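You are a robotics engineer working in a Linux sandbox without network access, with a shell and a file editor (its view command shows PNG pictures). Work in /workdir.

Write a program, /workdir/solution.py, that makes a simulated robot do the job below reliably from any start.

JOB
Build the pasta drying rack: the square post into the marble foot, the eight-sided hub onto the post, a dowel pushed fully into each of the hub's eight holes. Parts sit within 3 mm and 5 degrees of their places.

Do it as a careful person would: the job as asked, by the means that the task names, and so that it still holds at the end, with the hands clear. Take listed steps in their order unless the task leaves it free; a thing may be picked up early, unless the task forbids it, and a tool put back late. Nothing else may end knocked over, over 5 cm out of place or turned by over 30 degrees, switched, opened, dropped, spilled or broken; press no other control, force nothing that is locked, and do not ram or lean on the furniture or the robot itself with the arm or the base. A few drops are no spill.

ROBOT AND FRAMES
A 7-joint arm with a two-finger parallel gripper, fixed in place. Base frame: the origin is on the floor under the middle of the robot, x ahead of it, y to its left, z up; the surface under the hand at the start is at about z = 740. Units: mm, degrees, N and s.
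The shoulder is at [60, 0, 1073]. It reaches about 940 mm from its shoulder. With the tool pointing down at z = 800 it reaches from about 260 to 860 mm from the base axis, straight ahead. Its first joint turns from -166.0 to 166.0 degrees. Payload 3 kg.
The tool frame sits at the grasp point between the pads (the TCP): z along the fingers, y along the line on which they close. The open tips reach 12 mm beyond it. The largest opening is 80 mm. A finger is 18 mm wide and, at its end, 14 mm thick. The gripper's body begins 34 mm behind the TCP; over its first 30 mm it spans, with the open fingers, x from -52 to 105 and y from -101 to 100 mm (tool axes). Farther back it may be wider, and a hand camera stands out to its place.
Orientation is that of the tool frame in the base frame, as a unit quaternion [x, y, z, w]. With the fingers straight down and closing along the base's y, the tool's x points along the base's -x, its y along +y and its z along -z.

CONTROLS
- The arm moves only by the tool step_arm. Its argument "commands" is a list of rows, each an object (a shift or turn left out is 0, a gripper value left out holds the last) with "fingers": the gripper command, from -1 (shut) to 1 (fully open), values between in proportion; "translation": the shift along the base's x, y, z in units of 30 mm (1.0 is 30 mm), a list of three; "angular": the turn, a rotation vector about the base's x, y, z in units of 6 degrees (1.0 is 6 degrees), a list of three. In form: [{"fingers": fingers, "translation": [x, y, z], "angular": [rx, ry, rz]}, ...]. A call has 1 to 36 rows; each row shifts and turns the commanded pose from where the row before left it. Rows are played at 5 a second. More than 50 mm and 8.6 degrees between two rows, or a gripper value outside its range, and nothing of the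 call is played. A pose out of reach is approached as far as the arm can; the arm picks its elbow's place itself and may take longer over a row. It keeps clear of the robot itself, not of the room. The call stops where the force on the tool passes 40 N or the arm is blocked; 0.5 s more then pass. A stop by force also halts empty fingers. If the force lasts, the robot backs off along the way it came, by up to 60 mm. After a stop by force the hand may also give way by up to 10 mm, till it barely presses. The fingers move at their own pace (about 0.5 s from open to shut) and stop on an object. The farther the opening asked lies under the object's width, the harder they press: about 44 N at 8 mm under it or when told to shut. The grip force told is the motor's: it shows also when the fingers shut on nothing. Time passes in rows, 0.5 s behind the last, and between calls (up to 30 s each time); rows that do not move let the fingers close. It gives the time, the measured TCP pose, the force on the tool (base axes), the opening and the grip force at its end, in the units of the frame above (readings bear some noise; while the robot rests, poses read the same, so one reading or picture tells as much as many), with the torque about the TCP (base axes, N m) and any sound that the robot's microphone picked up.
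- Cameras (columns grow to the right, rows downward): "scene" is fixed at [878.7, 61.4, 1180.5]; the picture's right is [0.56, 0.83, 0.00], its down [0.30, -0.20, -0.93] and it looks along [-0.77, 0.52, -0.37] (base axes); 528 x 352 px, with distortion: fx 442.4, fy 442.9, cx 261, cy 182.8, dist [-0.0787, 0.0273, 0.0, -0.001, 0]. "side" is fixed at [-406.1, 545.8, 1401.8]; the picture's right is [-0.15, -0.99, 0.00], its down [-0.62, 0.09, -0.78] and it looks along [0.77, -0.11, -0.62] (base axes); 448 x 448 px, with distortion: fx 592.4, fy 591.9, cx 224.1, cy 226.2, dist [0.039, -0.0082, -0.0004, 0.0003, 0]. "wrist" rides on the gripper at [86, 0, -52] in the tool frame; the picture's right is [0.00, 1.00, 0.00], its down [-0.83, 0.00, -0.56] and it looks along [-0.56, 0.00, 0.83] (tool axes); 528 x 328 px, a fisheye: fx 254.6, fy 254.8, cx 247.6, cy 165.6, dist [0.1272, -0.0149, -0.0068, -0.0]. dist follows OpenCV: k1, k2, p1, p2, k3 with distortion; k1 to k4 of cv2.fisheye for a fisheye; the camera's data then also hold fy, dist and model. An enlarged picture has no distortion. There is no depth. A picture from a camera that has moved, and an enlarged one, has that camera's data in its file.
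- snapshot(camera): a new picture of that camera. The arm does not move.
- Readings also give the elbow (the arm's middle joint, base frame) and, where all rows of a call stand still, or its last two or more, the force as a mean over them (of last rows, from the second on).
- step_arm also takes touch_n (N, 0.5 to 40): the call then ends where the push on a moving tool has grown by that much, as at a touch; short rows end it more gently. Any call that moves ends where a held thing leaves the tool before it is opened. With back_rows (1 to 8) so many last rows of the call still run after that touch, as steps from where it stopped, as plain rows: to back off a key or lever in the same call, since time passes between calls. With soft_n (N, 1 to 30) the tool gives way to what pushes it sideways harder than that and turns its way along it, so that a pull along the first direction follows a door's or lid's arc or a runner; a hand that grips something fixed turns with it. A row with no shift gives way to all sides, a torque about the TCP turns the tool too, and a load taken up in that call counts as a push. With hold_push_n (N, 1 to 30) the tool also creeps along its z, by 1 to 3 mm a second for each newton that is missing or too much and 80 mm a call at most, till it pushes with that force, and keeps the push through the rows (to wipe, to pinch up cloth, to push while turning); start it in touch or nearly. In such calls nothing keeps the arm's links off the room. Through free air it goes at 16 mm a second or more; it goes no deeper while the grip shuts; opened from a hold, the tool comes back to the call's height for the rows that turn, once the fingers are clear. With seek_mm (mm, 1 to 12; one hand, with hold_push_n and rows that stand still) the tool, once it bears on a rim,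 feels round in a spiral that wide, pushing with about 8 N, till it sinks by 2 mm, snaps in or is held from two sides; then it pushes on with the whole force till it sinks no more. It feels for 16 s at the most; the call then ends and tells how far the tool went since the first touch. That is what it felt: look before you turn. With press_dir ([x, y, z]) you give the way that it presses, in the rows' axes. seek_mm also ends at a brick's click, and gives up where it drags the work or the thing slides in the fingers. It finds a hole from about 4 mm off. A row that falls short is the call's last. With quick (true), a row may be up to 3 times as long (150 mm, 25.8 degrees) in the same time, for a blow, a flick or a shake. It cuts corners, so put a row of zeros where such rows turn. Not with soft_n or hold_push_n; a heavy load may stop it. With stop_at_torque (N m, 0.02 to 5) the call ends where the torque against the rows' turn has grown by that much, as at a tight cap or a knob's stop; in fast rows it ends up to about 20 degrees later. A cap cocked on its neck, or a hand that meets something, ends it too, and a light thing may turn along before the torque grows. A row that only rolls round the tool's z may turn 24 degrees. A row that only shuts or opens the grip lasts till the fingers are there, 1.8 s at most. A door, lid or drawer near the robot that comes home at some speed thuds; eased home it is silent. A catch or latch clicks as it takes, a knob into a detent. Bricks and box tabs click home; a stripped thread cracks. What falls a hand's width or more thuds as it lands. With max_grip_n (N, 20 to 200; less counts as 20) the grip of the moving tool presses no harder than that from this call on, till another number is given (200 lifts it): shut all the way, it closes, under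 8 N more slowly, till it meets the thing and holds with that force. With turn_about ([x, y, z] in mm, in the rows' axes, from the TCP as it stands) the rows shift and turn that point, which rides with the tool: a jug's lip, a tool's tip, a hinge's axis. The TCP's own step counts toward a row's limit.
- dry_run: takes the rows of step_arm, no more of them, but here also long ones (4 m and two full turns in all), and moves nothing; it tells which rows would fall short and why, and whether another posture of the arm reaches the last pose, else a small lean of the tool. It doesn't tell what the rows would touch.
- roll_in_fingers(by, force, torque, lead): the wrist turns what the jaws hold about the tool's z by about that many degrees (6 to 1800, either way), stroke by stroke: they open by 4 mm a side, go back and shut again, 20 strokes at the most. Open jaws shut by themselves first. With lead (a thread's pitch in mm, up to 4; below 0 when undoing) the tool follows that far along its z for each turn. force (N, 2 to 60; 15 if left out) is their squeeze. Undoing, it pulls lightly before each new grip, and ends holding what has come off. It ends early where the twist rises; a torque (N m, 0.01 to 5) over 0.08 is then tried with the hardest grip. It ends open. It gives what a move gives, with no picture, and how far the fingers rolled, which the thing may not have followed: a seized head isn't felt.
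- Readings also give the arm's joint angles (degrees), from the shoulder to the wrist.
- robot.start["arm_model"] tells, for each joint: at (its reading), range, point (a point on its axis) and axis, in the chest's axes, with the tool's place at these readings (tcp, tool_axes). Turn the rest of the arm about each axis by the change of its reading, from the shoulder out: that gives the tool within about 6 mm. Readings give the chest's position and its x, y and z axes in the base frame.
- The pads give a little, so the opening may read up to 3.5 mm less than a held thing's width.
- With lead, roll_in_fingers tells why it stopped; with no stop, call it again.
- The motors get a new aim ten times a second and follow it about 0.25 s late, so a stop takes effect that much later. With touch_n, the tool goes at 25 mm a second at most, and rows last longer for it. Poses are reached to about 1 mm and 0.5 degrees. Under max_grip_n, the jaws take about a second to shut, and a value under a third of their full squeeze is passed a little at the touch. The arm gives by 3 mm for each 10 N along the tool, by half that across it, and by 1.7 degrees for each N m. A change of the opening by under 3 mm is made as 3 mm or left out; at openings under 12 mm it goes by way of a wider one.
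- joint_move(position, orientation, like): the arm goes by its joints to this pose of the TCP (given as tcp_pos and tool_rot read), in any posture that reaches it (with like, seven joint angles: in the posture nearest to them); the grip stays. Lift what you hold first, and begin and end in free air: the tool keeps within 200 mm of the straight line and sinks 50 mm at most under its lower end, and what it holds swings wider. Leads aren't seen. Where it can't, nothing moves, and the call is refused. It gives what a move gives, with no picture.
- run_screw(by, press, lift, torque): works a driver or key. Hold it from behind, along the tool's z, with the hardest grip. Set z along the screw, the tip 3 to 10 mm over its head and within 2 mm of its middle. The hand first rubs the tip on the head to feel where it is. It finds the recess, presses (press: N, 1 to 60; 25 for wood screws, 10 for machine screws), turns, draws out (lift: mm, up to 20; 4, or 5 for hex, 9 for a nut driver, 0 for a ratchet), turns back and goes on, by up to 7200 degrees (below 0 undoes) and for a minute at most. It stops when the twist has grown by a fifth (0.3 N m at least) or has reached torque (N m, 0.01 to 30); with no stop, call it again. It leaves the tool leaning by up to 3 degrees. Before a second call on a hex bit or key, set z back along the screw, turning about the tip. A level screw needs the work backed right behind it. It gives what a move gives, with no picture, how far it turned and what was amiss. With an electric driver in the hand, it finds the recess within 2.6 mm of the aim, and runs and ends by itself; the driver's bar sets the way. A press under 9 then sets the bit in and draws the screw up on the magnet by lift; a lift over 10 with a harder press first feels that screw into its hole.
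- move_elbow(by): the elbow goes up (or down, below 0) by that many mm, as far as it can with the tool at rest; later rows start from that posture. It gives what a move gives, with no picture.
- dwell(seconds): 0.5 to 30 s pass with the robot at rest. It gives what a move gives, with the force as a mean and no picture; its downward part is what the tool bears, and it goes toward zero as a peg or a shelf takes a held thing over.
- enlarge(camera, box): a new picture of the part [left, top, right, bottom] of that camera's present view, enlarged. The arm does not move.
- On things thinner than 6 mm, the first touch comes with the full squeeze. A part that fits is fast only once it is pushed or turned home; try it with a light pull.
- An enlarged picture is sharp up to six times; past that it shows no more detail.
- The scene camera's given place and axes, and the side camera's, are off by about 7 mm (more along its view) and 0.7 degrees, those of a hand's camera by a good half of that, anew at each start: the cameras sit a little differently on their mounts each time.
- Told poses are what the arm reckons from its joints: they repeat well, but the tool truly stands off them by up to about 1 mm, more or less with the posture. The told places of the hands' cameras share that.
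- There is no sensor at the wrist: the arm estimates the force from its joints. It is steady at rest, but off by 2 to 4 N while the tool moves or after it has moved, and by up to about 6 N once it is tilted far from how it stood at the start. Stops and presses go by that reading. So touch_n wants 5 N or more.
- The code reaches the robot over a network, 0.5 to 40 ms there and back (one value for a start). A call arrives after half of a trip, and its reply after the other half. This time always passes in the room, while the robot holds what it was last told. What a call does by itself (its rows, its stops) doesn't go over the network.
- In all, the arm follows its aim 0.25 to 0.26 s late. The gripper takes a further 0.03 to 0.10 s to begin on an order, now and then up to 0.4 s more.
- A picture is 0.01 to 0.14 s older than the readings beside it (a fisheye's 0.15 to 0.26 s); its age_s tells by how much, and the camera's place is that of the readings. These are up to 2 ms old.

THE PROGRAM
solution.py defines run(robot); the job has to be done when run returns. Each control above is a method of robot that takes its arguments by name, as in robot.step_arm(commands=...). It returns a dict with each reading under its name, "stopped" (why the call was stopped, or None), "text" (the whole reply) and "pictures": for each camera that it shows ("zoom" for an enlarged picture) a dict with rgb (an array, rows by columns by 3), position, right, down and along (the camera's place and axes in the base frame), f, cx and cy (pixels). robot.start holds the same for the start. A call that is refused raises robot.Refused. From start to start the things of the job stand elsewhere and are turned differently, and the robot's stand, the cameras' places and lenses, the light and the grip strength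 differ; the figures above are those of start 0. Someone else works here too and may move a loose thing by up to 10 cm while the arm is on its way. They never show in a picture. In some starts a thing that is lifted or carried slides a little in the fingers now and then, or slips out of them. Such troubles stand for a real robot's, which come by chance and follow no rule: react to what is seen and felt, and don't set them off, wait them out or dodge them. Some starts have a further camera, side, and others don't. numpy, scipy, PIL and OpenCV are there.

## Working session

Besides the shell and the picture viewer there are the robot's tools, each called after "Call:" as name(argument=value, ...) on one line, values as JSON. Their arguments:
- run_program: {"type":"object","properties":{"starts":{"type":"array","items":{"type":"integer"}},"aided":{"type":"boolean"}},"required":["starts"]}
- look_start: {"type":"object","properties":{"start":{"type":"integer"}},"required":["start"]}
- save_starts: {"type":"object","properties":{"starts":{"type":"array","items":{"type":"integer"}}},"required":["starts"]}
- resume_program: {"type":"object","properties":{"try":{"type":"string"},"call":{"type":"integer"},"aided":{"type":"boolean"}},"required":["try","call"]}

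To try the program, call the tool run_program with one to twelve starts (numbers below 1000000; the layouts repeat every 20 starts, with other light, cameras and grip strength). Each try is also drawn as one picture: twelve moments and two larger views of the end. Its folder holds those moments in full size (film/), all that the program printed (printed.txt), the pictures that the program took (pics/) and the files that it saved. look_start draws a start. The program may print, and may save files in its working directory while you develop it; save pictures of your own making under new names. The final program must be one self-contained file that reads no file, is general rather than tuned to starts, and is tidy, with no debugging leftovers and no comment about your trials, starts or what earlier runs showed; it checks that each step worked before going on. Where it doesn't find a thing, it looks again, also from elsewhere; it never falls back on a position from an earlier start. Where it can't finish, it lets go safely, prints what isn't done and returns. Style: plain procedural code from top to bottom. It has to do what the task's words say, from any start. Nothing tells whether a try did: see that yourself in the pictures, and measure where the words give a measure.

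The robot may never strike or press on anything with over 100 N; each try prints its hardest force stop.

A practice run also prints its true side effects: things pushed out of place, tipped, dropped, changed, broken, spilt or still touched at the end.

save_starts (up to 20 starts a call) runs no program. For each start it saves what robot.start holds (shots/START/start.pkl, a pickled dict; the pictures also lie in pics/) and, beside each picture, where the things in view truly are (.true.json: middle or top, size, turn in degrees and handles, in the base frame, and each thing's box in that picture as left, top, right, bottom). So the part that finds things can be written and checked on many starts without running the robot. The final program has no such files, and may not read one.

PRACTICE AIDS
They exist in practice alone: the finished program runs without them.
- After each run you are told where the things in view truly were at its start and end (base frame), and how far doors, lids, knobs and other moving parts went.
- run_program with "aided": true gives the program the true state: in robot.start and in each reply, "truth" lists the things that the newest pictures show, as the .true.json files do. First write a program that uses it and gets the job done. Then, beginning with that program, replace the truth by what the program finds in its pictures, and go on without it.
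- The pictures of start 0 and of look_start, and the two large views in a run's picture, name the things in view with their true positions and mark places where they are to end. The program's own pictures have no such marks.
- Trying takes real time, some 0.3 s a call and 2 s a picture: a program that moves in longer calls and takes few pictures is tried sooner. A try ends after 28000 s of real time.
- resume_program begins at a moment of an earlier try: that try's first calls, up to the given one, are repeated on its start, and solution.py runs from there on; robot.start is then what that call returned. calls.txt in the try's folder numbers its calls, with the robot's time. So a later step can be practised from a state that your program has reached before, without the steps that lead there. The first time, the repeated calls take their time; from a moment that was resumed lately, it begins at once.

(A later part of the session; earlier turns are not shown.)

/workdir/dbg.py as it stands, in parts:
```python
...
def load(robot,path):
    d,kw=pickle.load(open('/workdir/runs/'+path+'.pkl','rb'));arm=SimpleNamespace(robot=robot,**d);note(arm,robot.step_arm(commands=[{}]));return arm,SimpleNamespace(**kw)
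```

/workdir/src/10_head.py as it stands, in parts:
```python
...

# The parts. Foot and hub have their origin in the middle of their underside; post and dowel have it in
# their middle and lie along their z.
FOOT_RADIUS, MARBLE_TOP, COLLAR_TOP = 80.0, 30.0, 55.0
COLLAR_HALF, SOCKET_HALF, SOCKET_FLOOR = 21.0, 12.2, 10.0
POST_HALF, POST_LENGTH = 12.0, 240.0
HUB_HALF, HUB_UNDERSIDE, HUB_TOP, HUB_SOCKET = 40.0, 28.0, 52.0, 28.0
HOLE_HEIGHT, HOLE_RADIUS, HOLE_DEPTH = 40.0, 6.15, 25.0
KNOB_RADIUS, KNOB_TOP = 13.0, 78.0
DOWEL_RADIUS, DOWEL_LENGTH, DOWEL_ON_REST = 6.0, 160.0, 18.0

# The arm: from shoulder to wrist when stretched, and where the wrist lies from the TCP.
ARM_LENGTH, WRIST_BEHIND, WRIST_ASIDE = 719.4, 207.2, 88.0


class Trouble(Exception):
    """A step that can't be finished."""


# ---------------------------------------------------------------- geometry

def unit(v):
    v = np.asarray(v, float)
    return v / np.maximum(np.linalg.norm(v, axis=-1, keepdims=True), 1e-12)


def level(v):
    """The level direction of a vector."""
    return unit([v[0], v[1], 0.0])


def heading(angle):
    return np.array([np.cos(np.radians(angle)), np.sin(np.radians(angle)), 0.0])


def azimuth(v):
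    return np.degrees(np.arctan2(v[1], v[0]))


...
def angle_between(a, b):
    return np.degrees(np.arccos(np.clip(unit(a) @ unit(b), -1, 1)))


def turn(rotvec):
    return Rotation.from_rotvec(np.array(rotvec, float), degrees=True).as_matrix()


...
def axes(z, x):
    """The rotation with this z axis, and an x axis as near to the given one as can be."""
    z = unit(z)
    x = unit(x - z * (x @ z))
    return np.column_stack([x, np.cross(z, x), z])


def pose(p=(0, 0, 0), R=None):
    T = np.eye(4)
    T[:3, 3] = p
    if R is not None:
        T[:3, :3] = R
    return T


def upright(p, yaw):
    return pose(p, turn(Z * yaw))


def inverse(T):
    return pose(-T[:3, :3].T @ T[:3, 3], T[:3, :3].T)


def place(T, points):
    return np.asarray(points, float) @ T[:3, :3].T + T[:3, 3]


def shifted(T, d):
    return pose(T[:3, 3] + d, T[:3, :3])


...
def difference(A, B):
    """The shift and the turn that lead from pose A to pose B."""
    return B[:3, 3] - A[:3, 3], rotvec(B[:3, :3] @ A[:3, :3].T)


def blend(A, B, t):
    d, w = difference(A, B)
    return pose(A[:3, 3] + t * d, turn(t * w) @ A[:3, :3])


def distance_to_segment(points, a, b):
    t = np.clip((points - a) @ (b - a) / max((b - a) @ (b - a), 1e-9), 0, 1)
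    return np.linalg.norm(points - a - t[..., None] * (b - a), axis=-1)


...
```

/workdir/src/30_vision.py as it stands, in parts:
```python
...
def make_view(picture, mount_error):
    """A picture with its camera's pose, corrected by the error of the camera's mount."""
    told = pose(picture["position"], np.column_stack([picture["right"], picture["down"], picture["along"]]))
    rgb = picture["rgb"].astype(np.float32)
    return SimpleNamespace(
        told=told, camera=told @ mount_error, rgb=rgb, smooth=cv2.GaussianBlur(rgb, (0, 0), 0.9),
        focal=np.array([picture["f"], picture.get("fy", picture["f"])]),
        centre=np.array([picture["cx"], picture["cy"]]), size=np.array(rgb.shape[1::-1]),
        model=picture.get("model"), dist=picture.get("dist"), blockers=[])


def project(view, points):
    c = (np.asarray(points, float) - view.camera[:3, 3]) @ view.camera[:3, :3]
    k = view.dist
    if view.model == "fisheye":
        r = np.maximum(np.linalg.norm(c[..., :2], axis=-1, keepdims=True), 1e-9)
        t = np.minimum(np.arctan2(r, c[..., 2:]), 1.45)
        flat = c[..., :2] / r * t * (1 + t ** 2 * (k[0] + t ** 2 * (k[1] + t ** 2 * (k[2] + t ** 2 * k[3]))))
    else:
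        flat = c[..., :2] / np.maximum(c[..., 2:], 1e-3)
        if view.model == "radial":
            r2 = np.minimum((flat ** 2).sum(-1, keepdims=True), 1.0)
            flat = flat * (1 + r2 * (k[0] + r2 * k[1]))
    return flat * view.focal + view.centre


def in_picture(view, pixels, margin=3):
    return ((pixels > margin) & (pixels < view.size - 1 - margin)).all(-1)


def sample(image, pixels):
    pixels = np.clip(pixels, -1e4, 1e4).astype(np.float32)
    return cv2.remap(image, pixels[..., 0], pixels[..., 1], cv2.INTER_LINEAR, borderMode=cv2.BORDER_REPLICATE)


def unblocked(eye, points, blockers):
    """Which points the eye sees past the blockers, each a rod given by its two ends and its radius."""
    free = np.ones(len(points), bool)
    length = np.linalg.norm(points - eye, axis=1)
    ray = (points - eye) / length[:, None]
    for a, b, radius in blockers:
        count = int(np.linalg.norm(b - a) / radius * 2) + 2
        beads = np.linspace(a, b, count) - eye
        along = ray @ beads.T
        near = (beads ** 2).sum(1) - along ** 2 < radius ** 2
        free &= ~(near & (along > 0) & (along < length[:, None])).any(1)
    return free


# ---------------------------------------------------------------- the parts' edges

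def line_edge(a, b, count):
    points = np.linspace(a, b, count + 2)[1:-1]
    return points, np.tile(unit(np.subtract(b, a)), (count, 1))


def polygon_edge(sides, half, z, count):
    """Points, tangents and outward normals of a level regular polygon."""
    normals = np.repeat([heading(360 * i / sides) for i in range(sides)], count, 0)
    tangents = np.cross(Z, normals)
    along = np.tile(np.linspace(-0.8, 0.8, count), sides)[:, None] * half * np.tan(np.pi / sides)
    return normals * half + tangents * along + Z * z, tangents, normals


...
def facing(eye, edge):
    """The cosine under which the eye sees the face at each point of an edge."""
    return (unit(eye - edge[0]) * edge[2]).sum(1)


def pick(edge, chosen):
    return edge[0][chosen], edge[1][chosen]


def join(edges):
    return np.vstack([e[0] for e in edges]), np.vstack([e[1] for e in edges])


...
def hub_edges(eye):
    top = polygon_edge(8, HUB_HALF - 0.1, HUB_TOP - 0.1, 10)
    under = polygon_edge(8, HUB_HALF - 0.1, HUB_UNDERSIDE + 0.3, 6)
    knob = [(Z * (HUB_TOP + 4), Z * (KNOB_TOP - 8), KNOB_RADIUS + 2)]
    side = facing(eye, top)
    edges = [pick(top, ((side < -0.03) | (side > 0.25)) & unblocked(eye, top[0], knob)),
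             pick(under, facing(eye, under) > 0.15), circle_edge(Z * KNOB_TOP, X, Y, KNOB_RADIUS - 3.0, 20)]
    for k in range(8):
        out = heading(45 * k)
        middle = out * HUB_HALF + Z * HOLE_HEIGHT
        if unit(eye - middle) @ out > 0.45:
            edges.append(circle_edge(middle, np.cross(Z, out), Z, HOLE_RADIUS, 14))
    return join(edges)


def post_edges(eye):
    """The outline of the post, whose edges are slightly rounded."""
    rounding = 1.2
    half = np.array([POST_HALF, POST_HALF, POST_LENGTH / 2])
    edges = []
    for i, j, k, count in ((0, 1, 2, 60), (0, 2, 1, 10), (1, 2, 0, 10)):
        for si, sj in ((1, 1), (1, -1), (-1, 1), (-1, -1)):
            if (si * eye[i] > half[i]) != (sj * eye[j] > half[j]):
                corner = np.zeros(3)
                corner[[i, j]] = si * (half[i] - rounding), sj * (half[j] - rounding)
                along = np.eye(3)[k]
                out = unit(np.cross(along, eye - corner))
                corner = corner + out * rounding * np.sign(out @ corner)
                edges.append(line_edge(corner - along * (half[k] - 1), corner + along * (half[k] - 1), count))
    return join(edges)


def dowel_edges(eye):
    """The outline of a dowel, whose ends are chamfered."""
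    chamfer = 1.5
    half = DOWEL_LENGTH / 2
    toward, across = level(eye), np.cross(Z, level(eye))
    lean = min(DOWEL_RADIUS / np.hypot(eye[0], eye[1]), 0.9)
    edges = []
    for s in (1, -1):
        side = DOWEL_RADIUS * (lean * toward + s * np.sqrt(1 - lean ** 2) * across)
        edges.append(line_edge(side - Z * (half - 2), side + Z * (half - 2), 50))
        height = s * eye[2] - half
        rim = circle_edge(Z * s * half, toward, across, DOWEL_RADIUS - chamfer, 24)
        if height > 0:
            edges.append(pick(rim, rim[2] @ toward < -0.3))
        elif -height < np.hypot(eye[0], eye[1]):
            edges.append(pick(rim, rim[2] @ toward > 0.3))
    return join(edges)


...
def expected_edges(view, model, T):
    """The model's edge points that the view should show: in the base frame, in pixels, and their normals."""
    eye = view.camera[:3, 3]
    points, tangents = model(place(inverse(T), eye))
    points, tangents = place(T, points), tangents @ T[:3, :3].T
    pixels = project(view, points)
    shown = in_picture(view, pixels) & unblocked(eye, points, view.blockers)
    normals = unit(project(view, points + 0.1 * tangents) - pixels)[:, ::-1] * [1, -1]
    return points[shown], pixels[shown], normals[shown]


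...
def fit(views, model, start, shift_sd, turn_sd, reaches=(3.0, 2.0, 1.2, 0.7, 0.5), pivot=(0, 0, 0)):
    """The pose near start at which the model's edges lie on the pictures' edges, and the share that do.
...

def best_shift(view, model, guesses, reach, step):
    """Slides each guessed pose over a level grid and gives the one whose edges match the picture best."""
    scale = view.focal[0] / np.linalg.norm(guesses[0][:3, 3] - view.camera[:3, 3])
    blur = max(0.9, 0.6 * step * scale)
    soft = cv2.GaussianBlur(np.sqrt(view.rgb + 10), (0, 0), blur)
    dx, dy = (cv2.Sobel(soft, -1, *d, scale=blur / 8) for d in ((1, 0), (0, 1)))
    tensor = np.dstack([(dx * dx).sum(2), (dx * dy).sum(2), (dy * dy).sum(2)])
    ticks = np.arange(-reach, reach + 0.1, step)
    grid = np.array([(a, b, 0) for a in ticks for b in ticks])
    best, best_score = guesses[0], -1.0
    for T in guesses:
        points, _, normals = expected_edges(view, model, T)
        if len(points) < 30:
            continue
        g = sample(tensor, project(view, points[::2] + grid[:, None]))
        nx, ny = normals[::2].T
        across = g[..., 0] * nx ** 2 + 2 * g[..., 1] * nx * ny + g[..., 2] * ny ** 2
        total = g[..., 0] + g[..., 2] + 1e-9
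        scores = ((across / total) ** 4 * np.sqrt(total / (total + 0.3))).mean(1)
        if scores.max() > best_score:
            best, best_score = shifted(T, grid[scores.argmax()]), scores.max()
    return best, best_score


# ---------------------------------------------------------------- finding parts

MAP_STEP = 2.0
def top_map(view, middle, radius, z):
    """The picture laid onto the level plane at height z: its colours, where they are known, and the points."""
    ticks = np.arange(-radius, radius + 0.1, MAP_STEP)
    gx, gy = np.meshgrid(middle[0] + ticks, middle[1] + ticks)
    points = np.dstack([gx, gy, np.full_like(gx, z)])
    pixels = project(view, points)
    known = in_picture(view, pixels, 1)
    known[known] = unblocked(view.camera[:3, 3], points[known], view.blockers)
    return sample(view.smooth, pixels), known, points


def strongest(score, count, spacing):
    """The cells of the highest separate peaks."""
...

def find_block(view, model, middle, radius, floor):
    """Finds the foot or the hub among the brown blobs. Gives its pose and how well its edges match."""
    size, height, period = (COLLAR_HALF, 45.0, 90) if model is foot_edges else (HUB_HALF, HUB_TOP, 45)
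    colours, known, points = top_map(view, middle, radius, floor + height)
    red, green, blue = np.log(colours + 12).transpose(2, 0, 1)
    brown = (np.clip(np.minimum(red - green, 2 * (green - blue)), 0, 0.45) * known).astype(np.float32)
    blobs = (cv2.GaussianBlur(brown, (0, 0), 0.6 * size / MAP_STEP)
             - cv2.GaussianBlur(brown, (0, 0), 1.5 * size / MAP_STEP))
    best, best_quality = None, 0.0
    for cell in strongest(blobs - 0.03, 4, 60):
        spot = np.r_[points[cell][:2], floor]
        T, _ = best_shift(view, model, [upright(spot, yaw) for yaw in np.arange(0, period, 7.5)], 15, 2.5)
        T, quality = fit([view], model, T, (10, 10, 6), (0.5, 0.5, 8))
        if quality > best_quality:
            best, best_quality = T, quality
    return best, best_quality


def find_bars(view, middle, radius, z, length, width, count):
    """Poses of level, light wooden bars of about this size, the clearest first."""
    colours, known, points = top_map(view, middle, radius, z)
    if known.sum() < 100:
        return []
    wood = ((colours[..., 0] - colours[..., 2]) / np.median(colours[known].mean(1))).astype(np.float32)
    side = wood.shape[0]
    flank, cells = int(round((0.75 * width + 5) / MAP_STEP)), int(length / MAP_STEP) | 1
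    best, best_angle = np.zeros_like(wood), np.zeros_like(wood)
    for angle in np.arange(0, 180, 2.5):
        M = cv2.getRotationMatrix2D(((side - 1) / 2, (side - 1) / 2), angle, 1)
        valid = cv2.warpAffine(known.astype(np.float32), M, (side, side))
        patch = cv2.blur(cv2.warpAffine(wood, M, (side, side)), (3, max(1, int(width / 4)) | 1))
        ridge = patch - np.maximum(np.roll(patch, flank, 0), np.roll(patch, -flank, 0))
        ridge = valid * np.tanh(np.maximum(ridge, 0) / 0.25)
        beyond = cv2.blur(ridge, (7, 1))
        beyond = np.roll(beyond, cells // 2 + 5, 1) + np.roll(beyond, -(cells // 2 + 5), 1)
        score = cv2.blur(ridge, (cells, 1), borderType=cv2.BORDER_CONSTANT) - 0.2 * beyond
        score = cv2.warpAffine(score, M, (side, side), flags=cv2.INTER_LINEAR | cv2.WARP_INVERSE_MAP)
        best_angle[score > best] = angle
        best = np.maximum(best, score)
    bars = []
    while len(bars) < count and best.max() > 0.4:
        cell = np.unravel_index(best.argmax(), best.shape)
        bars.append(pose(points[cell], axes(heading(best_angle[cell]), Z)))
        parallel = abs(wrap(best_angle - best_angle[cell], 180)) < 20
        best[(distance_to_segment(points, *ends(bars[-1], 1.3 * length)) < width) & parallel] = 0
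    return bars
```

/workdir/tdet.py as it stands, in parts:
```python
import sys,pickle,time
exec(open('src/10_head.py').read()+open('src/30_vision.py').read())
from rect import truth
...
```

View /workdir/tmp/a.png

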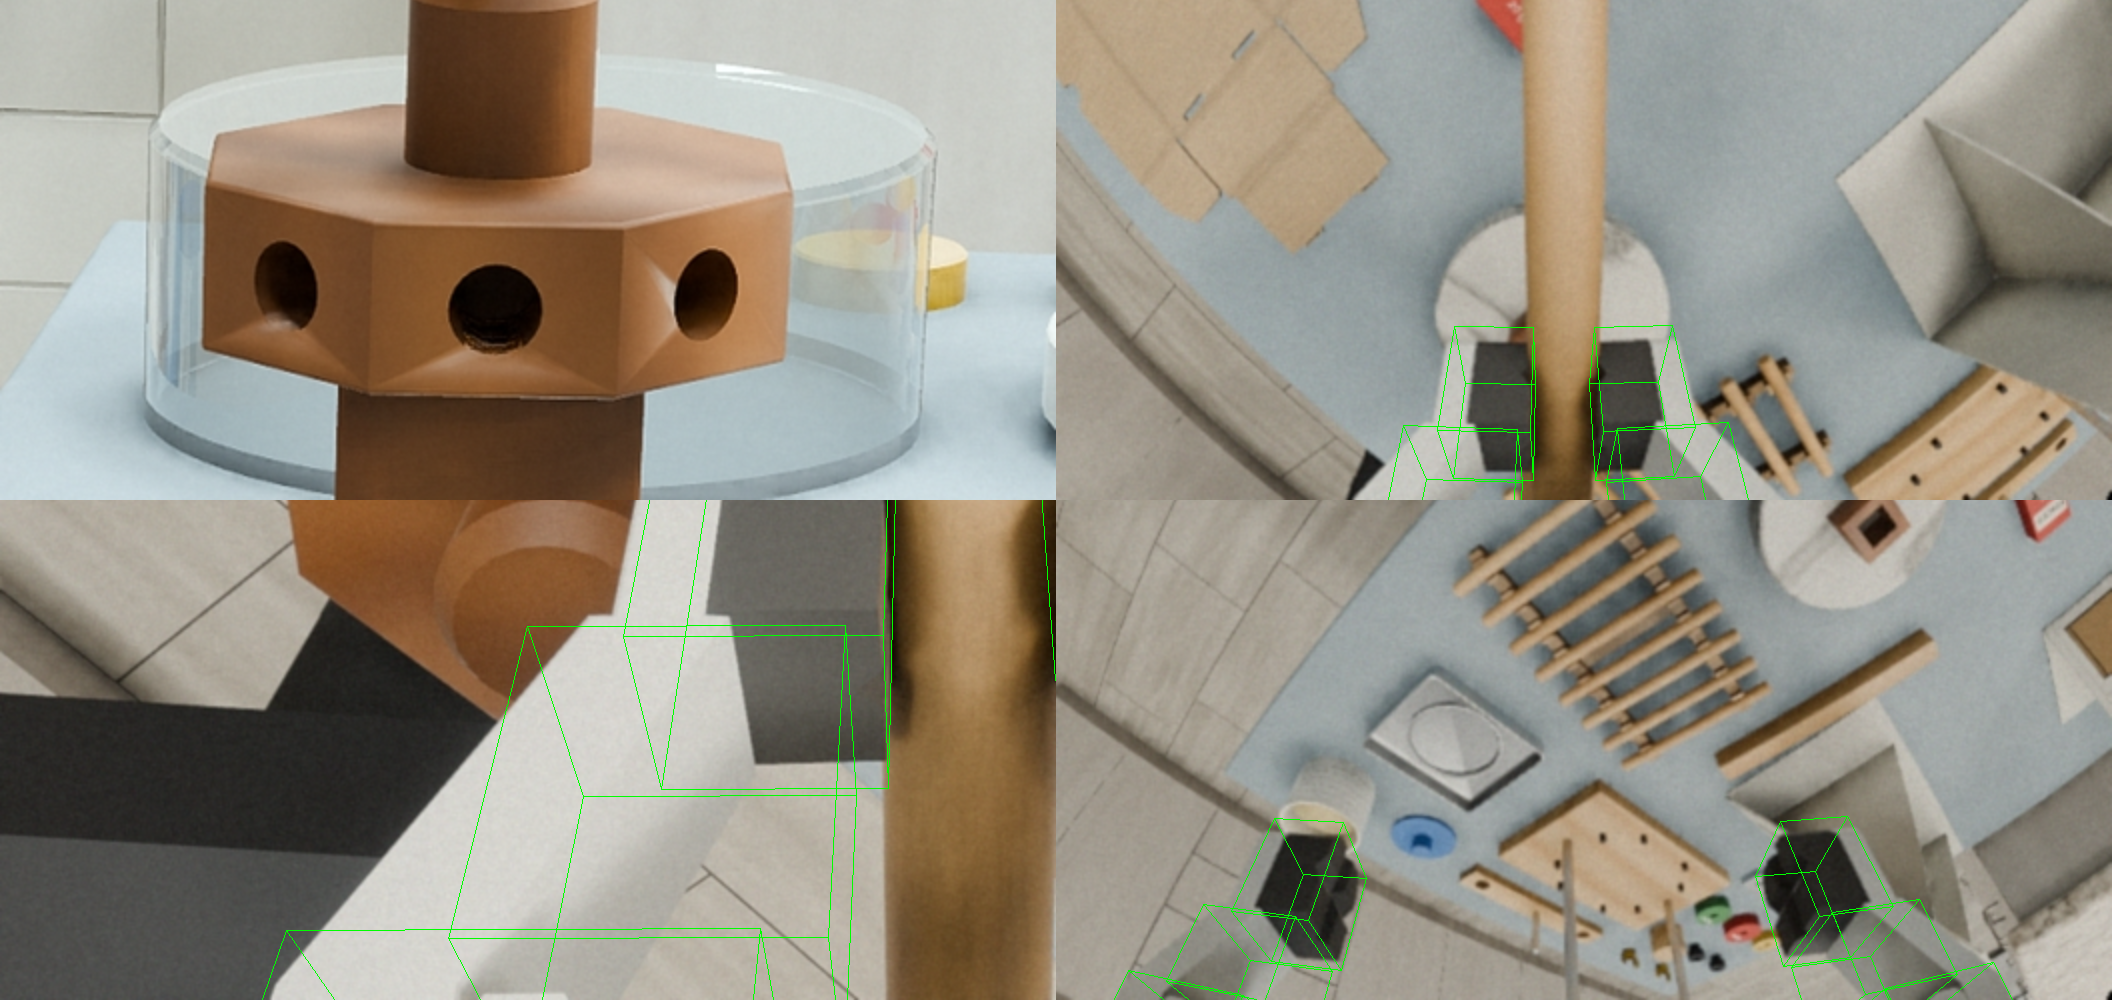

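```bash
cd /workdir; mkdir -p old; cp -r src old/src1; python3 - <<'E'
s=open('src/10_head.py').read()
a=s.index('# The parts.');b=s.index('class Trouble')
s=s[:a]+'''# The parts. Foot and hub have their origin in the middle of their underside; post and dowel have it in
# their middle and lie along their z.
FOOT_RADIUS, MARBLE_TOP, COLLAR_TOP = 80.0, 30.0, 55.0
COLLAR_HALF, SOCKET_HALF, SOCKET_DEPTH = 21.0, 12.2, 49.0
POST_HALF, POST_LENGTH = 12.0, 240.0
HUB_HALF, HUB_UNDERSIDE, HUB_TOP, HUB_SOCKET = 40.0, 28.0, 52.0, 28.0
HOLE_HEIGHT, HOLE_RADIUS, HOLE_DEPTH = 40.0, 6.15, 22.0
KNOB_RADIUS, KNOB_TOP = 13.0, 78.0
DOWEL_RADIUS, DOWEL_LENGTH, DOWEL_ON_REST = 6.0, 160.0, 18.0
POST_TOP = COLLAR_TOP - SOCKET_DEPTH + POST_LENGTH

# The arm: from shoulder to wrist when stretched, and where the wrist lies from the TCP.
ARM_LENGTH, WRIST_BEHIND, WRIST_ASIDE = 719.4, 207.2, 88.0

# The hand as boxes in the tool frame, each by two corners, and one finger from its pad's face.
HAND = np.array([[[-20, -97, -44], [20, 97, -34]], [[-24, -103, -80], [24, 103, -42]],
                 [[-31, -92, -107], [31, 92, -70]], [[-88, -46, -150], [88, 46, -107]],
                 [[-53, -17, -84], [-30, 17, -46]], [[20, -10, -107], [85, 10, -62]],
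                 [[75, -14, -84], [99, 14, -48]], [[99, -14, -78], [111, 14, -56]]], float)
FINGER = np.array([[[-9, 0, -10], [9, 14, 12]], [[-10, 9, -22], [10, 20, -6]], [[-11, 13, -35], [11, 27, -22]]], float)

# With the TCP this high above the table, the hand swings clear over the finished rack.
FREE_HEIGHT = 400.0


'''+s[b:]
s=s.replace('''def distance_to_segment''','''def radius_of(arm, T):
    return np.linalg.norm((T[:3, 3] - arm.shoulder)[:2])


def distance_to_segment''') if False else s
open('src/10_head.py','w').write(s)
E
cat > src/20_arm.py <<'E'
# ---------------------------------------------------------------- the arm's joints

def chain(arm, joints):
    """The tool's pose at these joint angles, with a point on each joint's axis and that axis."""
    T, points, directions = np.eye(4), [], []
    for point, axis, change in zip(arm.points, arm.axes, np.radians(joints - arm.zero)):
        points.append(T[:3, :3] @ point + T[:3, 3])
        directions.append(T[:3, :3] @ axis)
        R = cv2.Rodrigues(axis * change)[0]
        T = T @ pose(point - R @ point, R)
    return T @ arm.tool, np.array(points), np.array(directions)


def toward_robot(arm, T):
    return level(arm.points[0] - T[:3, 3])


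def distance_out(arm, T):
    return np.linalg.norm((T[:3, 3] - arm.points[0])[:2])


def stretch_left(arm, T):
    """By how much the arm could still be stretched at this pose."""
    to_shoulder = arm.points[0] - place(T, -Z * WRIST_BEHIND)
    along = to_shoulder @ T[:3, 2]
    return ARM_LENGTH - np.hypot(np.linalg.norm(to_shoulder - along * T[:3, 2]) - WRIST_ASIDE, along)


def joint_room(arm, joints):
    return np.minimum(joints - arm.range[:, 0], arm.range[:, 1] - joints).min()


def solve(arm, T, seed):
    """Joint angles near the seed that reach the pose with the elbow up, or None."""
    if stretch_left(arm, T) < 0:
        return None
    joints = np.array(seed, float)
    low, high = arm.range[:, 0] + 3, arm.range[:, 1] - 3
    low[3] = max(low[3], 28)
    for count in range(40):
        now, points, directions = chain(arm, joints)
        d, w = difference(now, T)
        if count > 5 and np.linalg.norm(d) < 0.5 and np.linalg.norm(w) < 0.2:
            return joints
        J = np.vstack([np.cross(directions, now[:3, 3] - points).T / 300, directions.T])
        wish = np.maximum(low + 15 - joints, 0) - np.maximum(joints - high + 15, 0)
        wish[2] -= 0.2 * joints[2]
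        free = np.ones(7)
        for _ in range(2):
            pinv = (J * free).T @ np.linalg.inv(J * free @ J.T + 3e-4 * np.eye(6))
            step = pinv @ np.r_[np.degrees(d / 300), w] + (count < 5) * (np.eye(7) - pinv @ J) @ (wish * free)
            free = free * ((joints > low) | (step > 0)) * ((joints < high) | (step < 0))
        joints = np.clip(joints + step * min(1, 20 / max(abs(step).max(), 1e-9)), low, high)
    return None


def postures(arm, T):
    """The different postures that reach the pose."""
    side = azimuth(place(T, -Z * WRIST_BEHIND) - arm.points[0])
    found = []
    for wrist in (0,) if T[2, 2] < -0.6 else (0, 75, -75, 135, -135):
        seed = np.array([side, 20, 0, 100, wrist, 55, 0.0])
        now = chain(arm, seed)[0]
        aligned = turn(unit(np.cross(now[:3, 2], T[:3, 2])) * angle_between(now[:3, 2], T[:3, 2])) @ now[:3, 0]
        for roll in -azimuth(T[:3, :3].T @ aligned) + np.array([0, -360, 360]):
            if arm.range[6, 0] - 45 < roll < arm.range[6, 1] + 45:
                joints = solve(arm, T, np.r_[seed[:6], roll])
                if joints is not None and all(abs(joints - other).max() > 25 for other in found):
                    found.append(joints)
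    return found


# ---------------------------------------------------------------- moving

def connect(robot):
    """All that the program keeps in mind about the robot."""
    start, model = robot.start, robot.start["arm_model"]
    chest = pose(start["chest position"], np.array(start["chest axes"]).T)
    arm = SimpleNamespace(
        robot=robot, zero=np.array(model["at"]), range=np.array(model["range"]),
        points=place(chest, model["point"]), axes=unit(np.array(model["axis"]) @ chest[:3, :3].T),
        tool=chest @ pose(model["tcp"], axes(model["tool_axes"][2], np.array(model["tool_axes"][0]))),
        lens=make_view(start["pictures"]["wrist"], np.eye(4)), mount_error=np.eye(4), load=None)
    note(arm, start)
    arm.aim = arm.tcp
    arm.mount = inverse(arm.tcp) @ arm.lens.told
    return arm


def note(arm, reply):
    """Takes in a call's readings. Gives why the call was stopped, or None."""
    arm.tcp = pose(reply["tcp_pos"], Rotation.from_quat(reply["tool_rot"]).as_matrix())
    arm.joints = np.array(reply["joint angles"])
    arm.force = np.array(reply.get("mean force") or reply["wrist_force"])
    arm.opening = reply["opening"]
    if reply.get("stopped"):
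        arm.aim = arm.tcp
    if arm.load and arm.opening < arm.load.part.width - 5:
        lost, arm.load, arm.aim = arm.load, None, arm.tcp
        raise Trouble(f"the {lost.part.name} slipped out of the fingers")
    return reply.get("stopped")


def straight(A, B, step=40.0):
    d, w = difference(A, B)
    count = int(max(1, np.ceil(np.linalg.norm(d) / step), np.ceil(np.linalg.norm(w) / min(8.0, step / 2))))
    return [blend(A, B, (i + 1) / count) for i in range(count)]


def glide(arm, T, step=30.0, **options):
    """Moves straight to the pose, by step mm a row, and comes to rest. Gives why it was stopped, or None."""
    path = straight(arm.aim, T, step) + [T, T]
    for first in range(0, len(path), 36):
        rows = []
        for P in path[first:first + 36]:
            d, w = difference(arm.aim, P)
            rows.append({"translation": (d / 30).round(7).tolist(), "angular": (w / 6).round(7).tolist()})
            arm.aim = P
        stopped = note(arm, arm.robot.step_arm(commands=rows, **options))
        if stopped:
            return stopped
    return None


def move(arm, T, step=30.0, **options):
    """Glides through free air, and checks that the hand gets there."""
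    stopped = glide(arm, T, step, **options)
    if stopped or np.linalg.norm(arm.tcp[:3, 3] - T[:3, 3]) > 8:
        arm.aim = arm.tcp
        raise Trouble(f"the hand didn't get where it should ({stopped})")


def steer(arm, wanted, step=3.0):
    """Goes through poses that lie close together, taking half of the miss at each off on the way to the next."""
    was = arm.aim
    for T in wanted:
        move(arm, T @ inverse(was) @ blend(arm.aim, was @ inverse(arm.tcp) @ arm.aim, 0.5), step)
        was = T


def jump(arm, T, joints):
    """Goes by the joints to a pose in free air."""
    try:
        reply = arm.robot.joint_move(
            position=T[:3, 3].tolist(), orientation=Rotation.from_matrix(T[:3, :3]).as_quat().tolist(),
            like=joints.tolist())
    except arm.robot.Refused as refusal:
        raise Trouble(f"the arm can't swing there ({refusal})")
    stopped = note(arm, reply)
    arm.aim = arm.tcp
    if stopped:
        raise Trouble(f"the arm was stopped on its way ({stopped})")


def press_down(arm, force, seconds, **options):
    rows = [{}] * round(5 * seconds)
    note(arm, arm.robot.step_arm(commands=rows, hold_push_n=force, press_dir=[0, 0, -1], **options))
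    arm.aim = arm.tcp


def set_fingers(arm, opening):
    arm.load = None
    note(arm, arm.robot.step_arm(commands=[{"fingers": opening / 40 - 1}, {}, {}]))


# ---------------------------------------------------------------- the hand camera

def finger_boxes(opening):
    finger = FINGER + Y * opening / 2
    return np.sort(np.concatenate([finger, finger * [1, -1, 1]]), axis=1)


def hand_view(arm, picture):
    view = make_view(picture, arm.mount_error)
    view.tcp = view.told @ inverse(arm.mount)
    view.boxes = finger_boxes(arm.opening) + [[-1, -0.5, -1], [1, 0.5, 1]]
    if arm.load:
        view.beads = beads_at(arm.load.part, view.tcp @ arm.load.held) + [0, 0, 0, 1.5]
    return view


def wide_view(arm):
    return hand_view(arm, arm.robot.snapshot(camera="wrist")["pictures"]["wrist"])


def close_view(arm, points, border):
    """An enlarged picture of these points with a border (mm) round them, or None if they are out of view."""
    lens = arm.lens
    lens.camera = arm.tcp @ arm.mount @ arm.mount_error
    pixels = project(lens, points)
    pad = border * lens.focal[0] / np.linalg.norm(points - lens.camera[:3, 3], axis=1)[:, None]
    wide = np.linalg.norm((pixels - lens.centre) / lens.focal, axis=1) < 0.95
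    if not (wide & in_picture(lens, pixels, 0)).any():
        return None
    low, high = (pixels - pad)[wide].min(0), (pixels + pad)[wide].max(0)
    middle, half = (low + high) / 2, np.maximum((high - low) / 2, 20)
    box = np.r_[np.maximum(middle - half, 0), np.minimum(middle + half, lens.size)]
    picture = arm.robot.enlarge(camera="wrist", box=[int(round(b)) for b in box])["pictures"]["zoom"]
    return hand_view(arm, picture)


def looking_at(arm, spot, R, distance, raised=0.0):
    """The pose with rotation R at which the camera has the spot before it, so many degrees above its axis."""
    ray = R @ arm.mount[:3, :3] @ turn(X * raised) @ Z
    return pose(spot - ray * distance - R @ arm.mount[:3, 3], R)


def hanging(camera_side, tilt=0.0, roll=0.0):
    """The hand pointing down with its camera on the given side; tilt turns the fingers away from the camera."""
    return axes(-Z, heading(camera_side)) @ turn(-Y * tilt) @ turn(X * roll)


E
cat > src/35_room.py <<'E'
# ---------------------------------------------------------------- keeping clear

def bead_ring(count, radius, z, size, first=0.0):
    return [[*(heading(first + 360 * i / count) * radius + Z * z), size] for i in range(count)]


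def bead_row(length, size, count):
    return [[0, 0, z, size] for z in np.linspace(size - length / 2, length / 2 - size, count)]


# Each part with its edges, the beads (middle and radius) that stand for its body, the width at which it is
# gripped, and how far a fit may shift and turn it as it lies.
FOOT = SimpleNamespace(
    name="foot", edges=foot_edges, shift_sd=(5, 5, 3), turn_sd=(0.3, 0.3, 5), least=0.72,
    beads=np.array(bead_ring(40, 75, 25, 6) + bead_ring(12, 50, 15, 16) + bead_ring(4, 21, 49, 8, 45)))
POST = SimpleNamespace(
    name="post", edges=post_edges, shift_sd=(1, 5, 5), turn_sd=(3, 0.3, 0.5), least=0.68, width=2 * POST_HALF,
    beads=np.array(bead_row(POST_LENGTH + 12, 16, 28)))
HUB = SimpleNamespace(
    name="hub", edges=hub_edges, shift_sd=(5, 5, 3), turn_sd=(1, 1, 4), least=0.72, width=2 * KNOB_RADIUS,
    beads=np.array(bead_ring(16, 31, 40, 13) + bead_ring(4, 18, 9, 12, 45) + bead_ring(8, 9, 74, 4)
                   + [[0, 0, 22, 26], [0, 0, 52, 14], [0, 0, 64, 14]]))
DOWEL = SimpleNamespace(
    name="dowel", edges=dowel_edges, shift_sd=(3, 4, 4), turn_sd=(3, 0.5, 0.01), least=0.68, width=2 * DOWEL_RADIUS,
    beads=np.array(bead_row(DOWEL_LENGTH + 4, DOWEL_RADIUS, 32)))


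def beads_at(part, T):
    return np.column_stack([place(T, part.beads[:, :3]), part.beads[:, 3]])


def in_hole(hub, hole, depth=HOLE_DEPTH):
    """The pose of a dowel that is so deep in this hole; its z points outward and its x up."""
    out = heading(45 * hole)
    return hub @ pose(Z * HOLE_HEIGHT + out * (HUB_HALF - depth + DOWEL_LENGTH / 2), axes(out, Z))


def obstacles(scene, but=None):
    """The beads of all known things, but for any that stands at the given pose."""
    things = [(FOOT, scene.foot), (POST, scene.post), (HUB, scene.hub)]
    things += [(DOWEL, T) for T in scene.loose + scene.emptied]
    things += [(DOWEL, shifted(in_hole(scene.hub, hole), -Z * sag)) for hole in scene.filled for sag in (0, 7)]
    return np.vstack([[[0, 0, 0, 0]]] + [beads_at(part, T) for part, T in things if T is not None and T is not but])


def hand_clearance(T, opening, load, beads, table):
    """The least distance from the hand, and what it holds, to the beads and the table."""
    boxes = np.concatenate([HAND + [[-2], [2]], finger_boxes(opening)])
    local = place(inverse(T), beads[:, :3])[:, None]
    outside = np.linalg.norm(np.maximum(np.maximum(boxes[:, 0] - local, local - boxes[:, 1]), 0), axis=2)
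    gap = min((outside - beads[:, 3:]).min(), (boxes * T[2, :3]).min(1).sum(1).min() + T[2, 3] - table)
    if load:
        held = beads_at(load.part, T @ load.held)
        gap = min(gap, (np.linalg.norm(held[:, None, :3] - beads[:, :3], axis=2) - held[:, 3:] - beads[:, 3]).min())
    return gap


def arm_clearance(arm, joints, beads, table):
    """The least distance from the wrist and the forearm to the beads, or to small things on the table."""
    T, points, directions = chain(arm, joints)
    elbow, wrist, forearm, bulge = points[3], points[5], directions[4], points[5] + 82 * directions[5]
    links = [(place(T, -Z * 140), place(T, -Z * 225), 58), (place(T, -Z * WRIST_BEHIND), wrist, 62),
             (wrist, bulge, 66), (bulge, wrist - 210 * forearm, 58), (wrist - 200 * forearm, elbow, 70)]
    return min(min((distance_to_segment(beads[:, :3], a, b) - beads[:, 3]).min(), min(a[2], b[2]) - table - 30) - size
               for a, b, size in links)


def rehearse(arm, scene, path, joints, opening, load, but=None):
    """Follows the path in thought. Gives the least clearance on it and the joint angles at its end."""
    beads, least = obstacles(scene, but), np.inf
    for T in path:
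        joints = solve(arm, T, joints)
        if joints is None:
            return -np.inf, None
        least = min(least, hand_clearance(T, opening, load, beads, scene.table),
                    arm_clearance(arm, joints, beads, scene.table))
    return least, joints


def best_posture(arm, scene, path, opening, load=None, but=None):
    """The joint angles from which the path is best followed, and how good they are; None if there are none."""
    best, best_merit = None, -np.inf
    if min(stretch_left(arm, T) for T in path) < 5:
        return best, best_merit
    for joints in postures(arm, path[0]):
        gap, last = rehearse(arm, scene, path, joints, opening, load, but)
        if gap > 0:
            room = min(joint_room(arm, joints), joint_room(arm, last))
            merit = min(room, 20) - 0.3 * abs(joints[2]) + 0.3 * min(gap, 30)
            if merit > best_merit:
                best, best_merit = joints, merit
    return best, best_merit


def way_up(arm, scene, T, joints, opening, load, inward=None):
    """The corners of a way from the pose up into the free air, the joint angles there, and its clearance.

    Nothing is known of what stands beyond the parts, so from far out the way leads toward the robot first.
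    """
    drift = (toward_robot(arm, T) if inward is None else inward) * np.clip(distance_out(arm, T) - 560, 0, 200)
    away = np.zeros(3) if scene.foot is None else level(T[:3, 3] - scene.foot[:3, 3])
    height = max(scene.table + FREE_HEIGHT - T[2, 3], 0)
    best = [], None, -np.inf
    for aside in (0, 40, 80, 120):
        for climb, share in ((80, 1), (20, 1), (150, 1), (height, 0)):
            corner = shifted(T, share * drift + aside * away + Z * min(climb, height))
            top = shifted(T, drift + aside * away + Z * height)
            gap, last = rehearse(arm, scene, straight(T, corner, 25) + straight(corner, top, 25), joints, opening, load)
            if gap > best[2] + 2:
                best = [corner, top], last, gap
            if gap > 12:
                return best
    return best


def rise(arm, scene, inward=None):
    """Takes the hand up into the free air."""
    corners, _, gap = way_up(arm, scene, arm.aim, arm.joints, arm.opening, arm.load, inward)
    for T in corners or [shifted(arm.aim, Z * max(scene.table + FREE_HEIGHT - arm.aim[2, 3], 0))]:
        if np.linalg.norm(T[:3, 3] - arm.aim[:3, 3]) > 1:
            move(arm, T, 30 if gap > 5 else 5, **({} if gap > 5 else {"touch_n": 10}))


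def travel(arm, scene, T, joints, inward=None):
    """Takes the hand to the pose: straight if it is near and the way is clear, else over everything."""
    d, w = difference(arm.aim, T)
    if np.linalg.norm(d) < 220 and np.linalg.norm(w) < 75:
        gap, last = rehearse(arm, scene, straight(arm.aim, T, 25), arm.joints, arm.opening, arm.load)
        if gap > 12 and abs(last - joints).max() < 25:
            return move(arm, T)
    corners, high_joints, gap = way_up(arm, scene, T, joints, arm.opening, arm.load, inward)
    if gap < 0:
        raise Trouble("there is no clear way")
    rise(arm, scene)
    jump(arm, corners[1], high_joints)
    move(arm, corners[0])
    move(arm, T, 20)


def visit(arm, scene, choices):
    """Takes the hand to the first of these poses that it can reach with room to spare. Tells whether it did."""
    for T in choices:
        joints, merit = best_posture(arm, scene, [T], arm.opening, arm.load)
        if merit > 15 and way_up(arm, scene, T, joints, arm.opening, arm.load)[2] > 8:
            travel(arm, scene, T, joints)
            return True
    return False


E
python3 - <<'E'
s=open('/workdir/src/30_vision.py').read()
s=s.replace('''model=picture.get("model"), dist=picture.get("dist"), blockers=[])''','''model=picture.get("model"), dist=picture.get("dist"), tcp=told, boxes=[], beads=np.zeros((0, 4)))''')
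s=s.replace('''    k = view.dist
    if view.model == "fisheye":
''','''    if view.model == "fisheye":
        k = view.dist
''').replace('''        if view.model == "radial":
            r2 = np.minimum((flat ** 2).sum(-1, keepdims=True), 1.0)
            flat = flat * (1 + r2 * (k[0] + r2 * k[1]))
''','')
a=s.index('def unblocked');b=s.index("# ---------------------------------------------------------------- the parts' edges")
s=s[:a]+'''def past_beads(eye, points, beads):
    """Which points the eye sees past the beads."""
    length = np.linalg.norm(points - eye, axis=1, keepdims=True)
    middles = beads[:, :3] - eye
    along = (points - eye) / length @ middles.T
    return ~(((middles ** 2).sum(1) - along ** 2 < beads[:, 3] ** 2) & (along > 0) & (along < length)).any(1)


def unblocked(view, points):
    """Which points the camera sees past the fingers and what they hold."""
    free = past_beads(view.camera[:3, 3], points, view.beads)
    eye = place(inverse(view.tcp), view.camera[:3, 3])
    rays = place(inverse(view.tcp), points) - eye
    for box in view.boxes:
        shares = (box - eye)[:, None] / np.where(abs(rays) < 1e-9, 1e-9, rays)
        free &= shares.min(0).max(1) > np.minimum(shares.max(0).min(1), 1)
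    return free


'''+s[b:]
s=s.replace('''knob = [(Z * (HUB_TOP + 4), Z * (KNOB_TOP - 8), KNOB_RADIUS + 2)]''','''knob = np.array([[0, 0, z, KNOB_RADIUS + 3] for z in (HUB_TOP + 2, HUB_TOP + 10, KNOB_TOP - 8)])''')
s=s.replace('unblocked(eye, top[0], knob)','past_beads(eye, top[0], knob)').replace('if unit(eye - middle) @ out > 0.45','if unit(eye - middle) @ out > 0.3')
s=s.replace('unblocked(eye, points, view.blockers)','unblocked(view, points)').replace('unblocked(view.camera[:3, 3], points[known], view.blockers)','unblocked(view, points[known])')
a=s.index('def post_edges');b=s.index('def dowel_edges')
s=s[:a]+'''def collar_edges(eye):
    """The outline of the square collar under the hub, as far as it shows beneath the octagon."""
    bottom = polygon_edge(4, COLLAR_HALF, 0.0, 14)
    edges = [pick(bottom, facing(eye, bottom) > 0.1)]
    for k in range(4):
        if (eye @ heading(90 * k) > COLLAR_HALF) != (eye @ heading(90 * k + 90) > COLLAR_HALF):
            corner = heading(90 * k + 45) * COLLAR_HALF * np.sqrt(2)
            edges.append(line_edge(corner, corner + Z * HUB_UNDERSIDE, 14))
    points, tangents = join(edges)
    crossing = points + (eye - points) * (HUB_UNDERSIDE - points[:, 2:]) / (eye[2] - points[:, 2:])
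    return pick((points, tangents), np.linalg.norm(crossing[:, :2], axis=1) > 1.1 * HUB_HALF)


def post_edges(eye):
    """The outline of the post, whose edges are rounded."""
    half = np.array([POST_HALF, POST_HALF, POST_LENGTH / 2])
    edges = []
    for i, j, k, count, rounding in ((0, 1, 2, 80, 1.2), (0, 2, 1, 12, 3.0), (1, 2, 0, 12, 3.0)):
        for si, sj in ((1, 1), (1, -1), (-1, 1), (-1, -1)):
            if (si * eye[i] > half[i]) != (sj * eye[j] > half[j]):
                corner = np.zeros(3)
                corner[[i, j]] = si * (half[i] - rounding), sj * (half[j] - rounding)
                along = np.eye(3)[k]
                out = unit(np.cross(along, eye - corner))
                corner = corner + out * rounding * np.sign(out @ corner)
                edges.append(line_edge(corner - along * (half[k] - 2), corner + along * (half[k] - 2), count))
    return join(edges)


'''+s[b:]
s=s.replace('''line_edge(side - Z * (half - 2), side + Z * (half - 2), 50))''','''line_edge(side - Z * (half - 2), side + Z * (half - 2), 80))''').replace('DOWEL_RADIUS - chamfer, 24)','DOWEL_RADIUS - chamfer, 40)')
a=s.index('def best_shift');b=s.index('# ---------------------------------------------------------------- finding parts')
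s=s[:a]+'''def level_grid(reach, step):
    ticks = np.arange(-reach, reach + 0.1, step)
    return np.array([(a, b, 0) for a in ticks for b in ticks])


def best_shift(view, model, guesses, shifts, step):
    """Tries each guessed pose with each shift. Gives the one whose edges match the picture best, and its score."""
    scale = view.focal[0] / np.linalg.norm(guesses[0][:3, 3] - view.camera[:3, 3])
    blur = max(0.9, 0.6 * step * scale)
    soft = cv2.GaussianBlur(np.sqrt(view.rgb + 10), (0, 0), blur)
    dx, dy = (cv2.Sobel(soft, -1, *d, scale=blur / 8) for d in ((1, 0), (0, 1)))
    tensor = np.dstack([(dx * dx).sum(2), (dx * dy).sum(2), (dy * dy).sum(2)])
    best, best_score = guesses[0], 0.0
    for T in guesses:
        points, _, normals = expected_edges(view, model, T)
        if len(points) < 8:
            continue
        g = sample(tensor, project(view, points[::2] + shifts[:, None]))
        nx, ny = normals[::2].T
        across = g[..., 0] * nx ** 2 + 2 * g[..., 1] * nx * ny + g[..., 2] * ny ** 2
        total = g[..., 0] + g[..., 2] + 1e-9
        scores = ((across / total) ** 4 * np.sqrt(total / (total + 0.3))).sum(1) / max(len(nx), 15)
        if scores.max() > best_score:
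            best, best_score = shifted(T, shifts[scores.argmax()]), scores.max()
    return best, best_score


'''+s[b:]
a=s.index('def find_block');b=s.index('def find_bars')
s=s[:a]+'''def find_blocks(view, part, middle, radius, floor):
    """Poses of the brown blobs that look like the foot or the hub, the likeliest first."""
    size, height, period = (COLLAR_HALF, 45.0, 90) if part is FOOT else (HUB_HALF, HUB_TOP, 45)
    colours, known, points = top_map(view, middle, radius, floor + height)
    red, green, blue = np.log(colours + 12).transpose(2, 0, 1)
    brown = (np.clip(np.minimum(red - green, 2 * (green - blue)), 0, 0.45) * known).astype(np.float32)
    blobs = (cv2.GaussianBlur(brown, (0, 0), 0.6 * size / MAP_STEP)
             - cv2.GaussianBlur(brown, (0, 0), 1.5 * size / MAP_STEP))
    found = []
    for cell in strongest(blobs - 0.03, 5, 60):
        guesses = [upright(np.r_[points[cell][:2], floor], yaw) for yaw in np.arange(0, period, 7.5)]
        T, _ = best_shift(view, part.edges, guesses, level_grid(15, 2.5), 2.5)
        found.append(fit([view], part.edges, T, (10, 10, 6), (0.5, 0.5, 8)))
    return [T for T, quality in sorted(found, key=lambda item: -item[1]) if quality > 0.45]


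'''+s[b:]
s=s.replace('finding parts','spotting parts')
open('/workdir/src/30_vision.py','w').write(s)
E
git init -q . 2>/dev/null; echo ok
```

```text
ok
```

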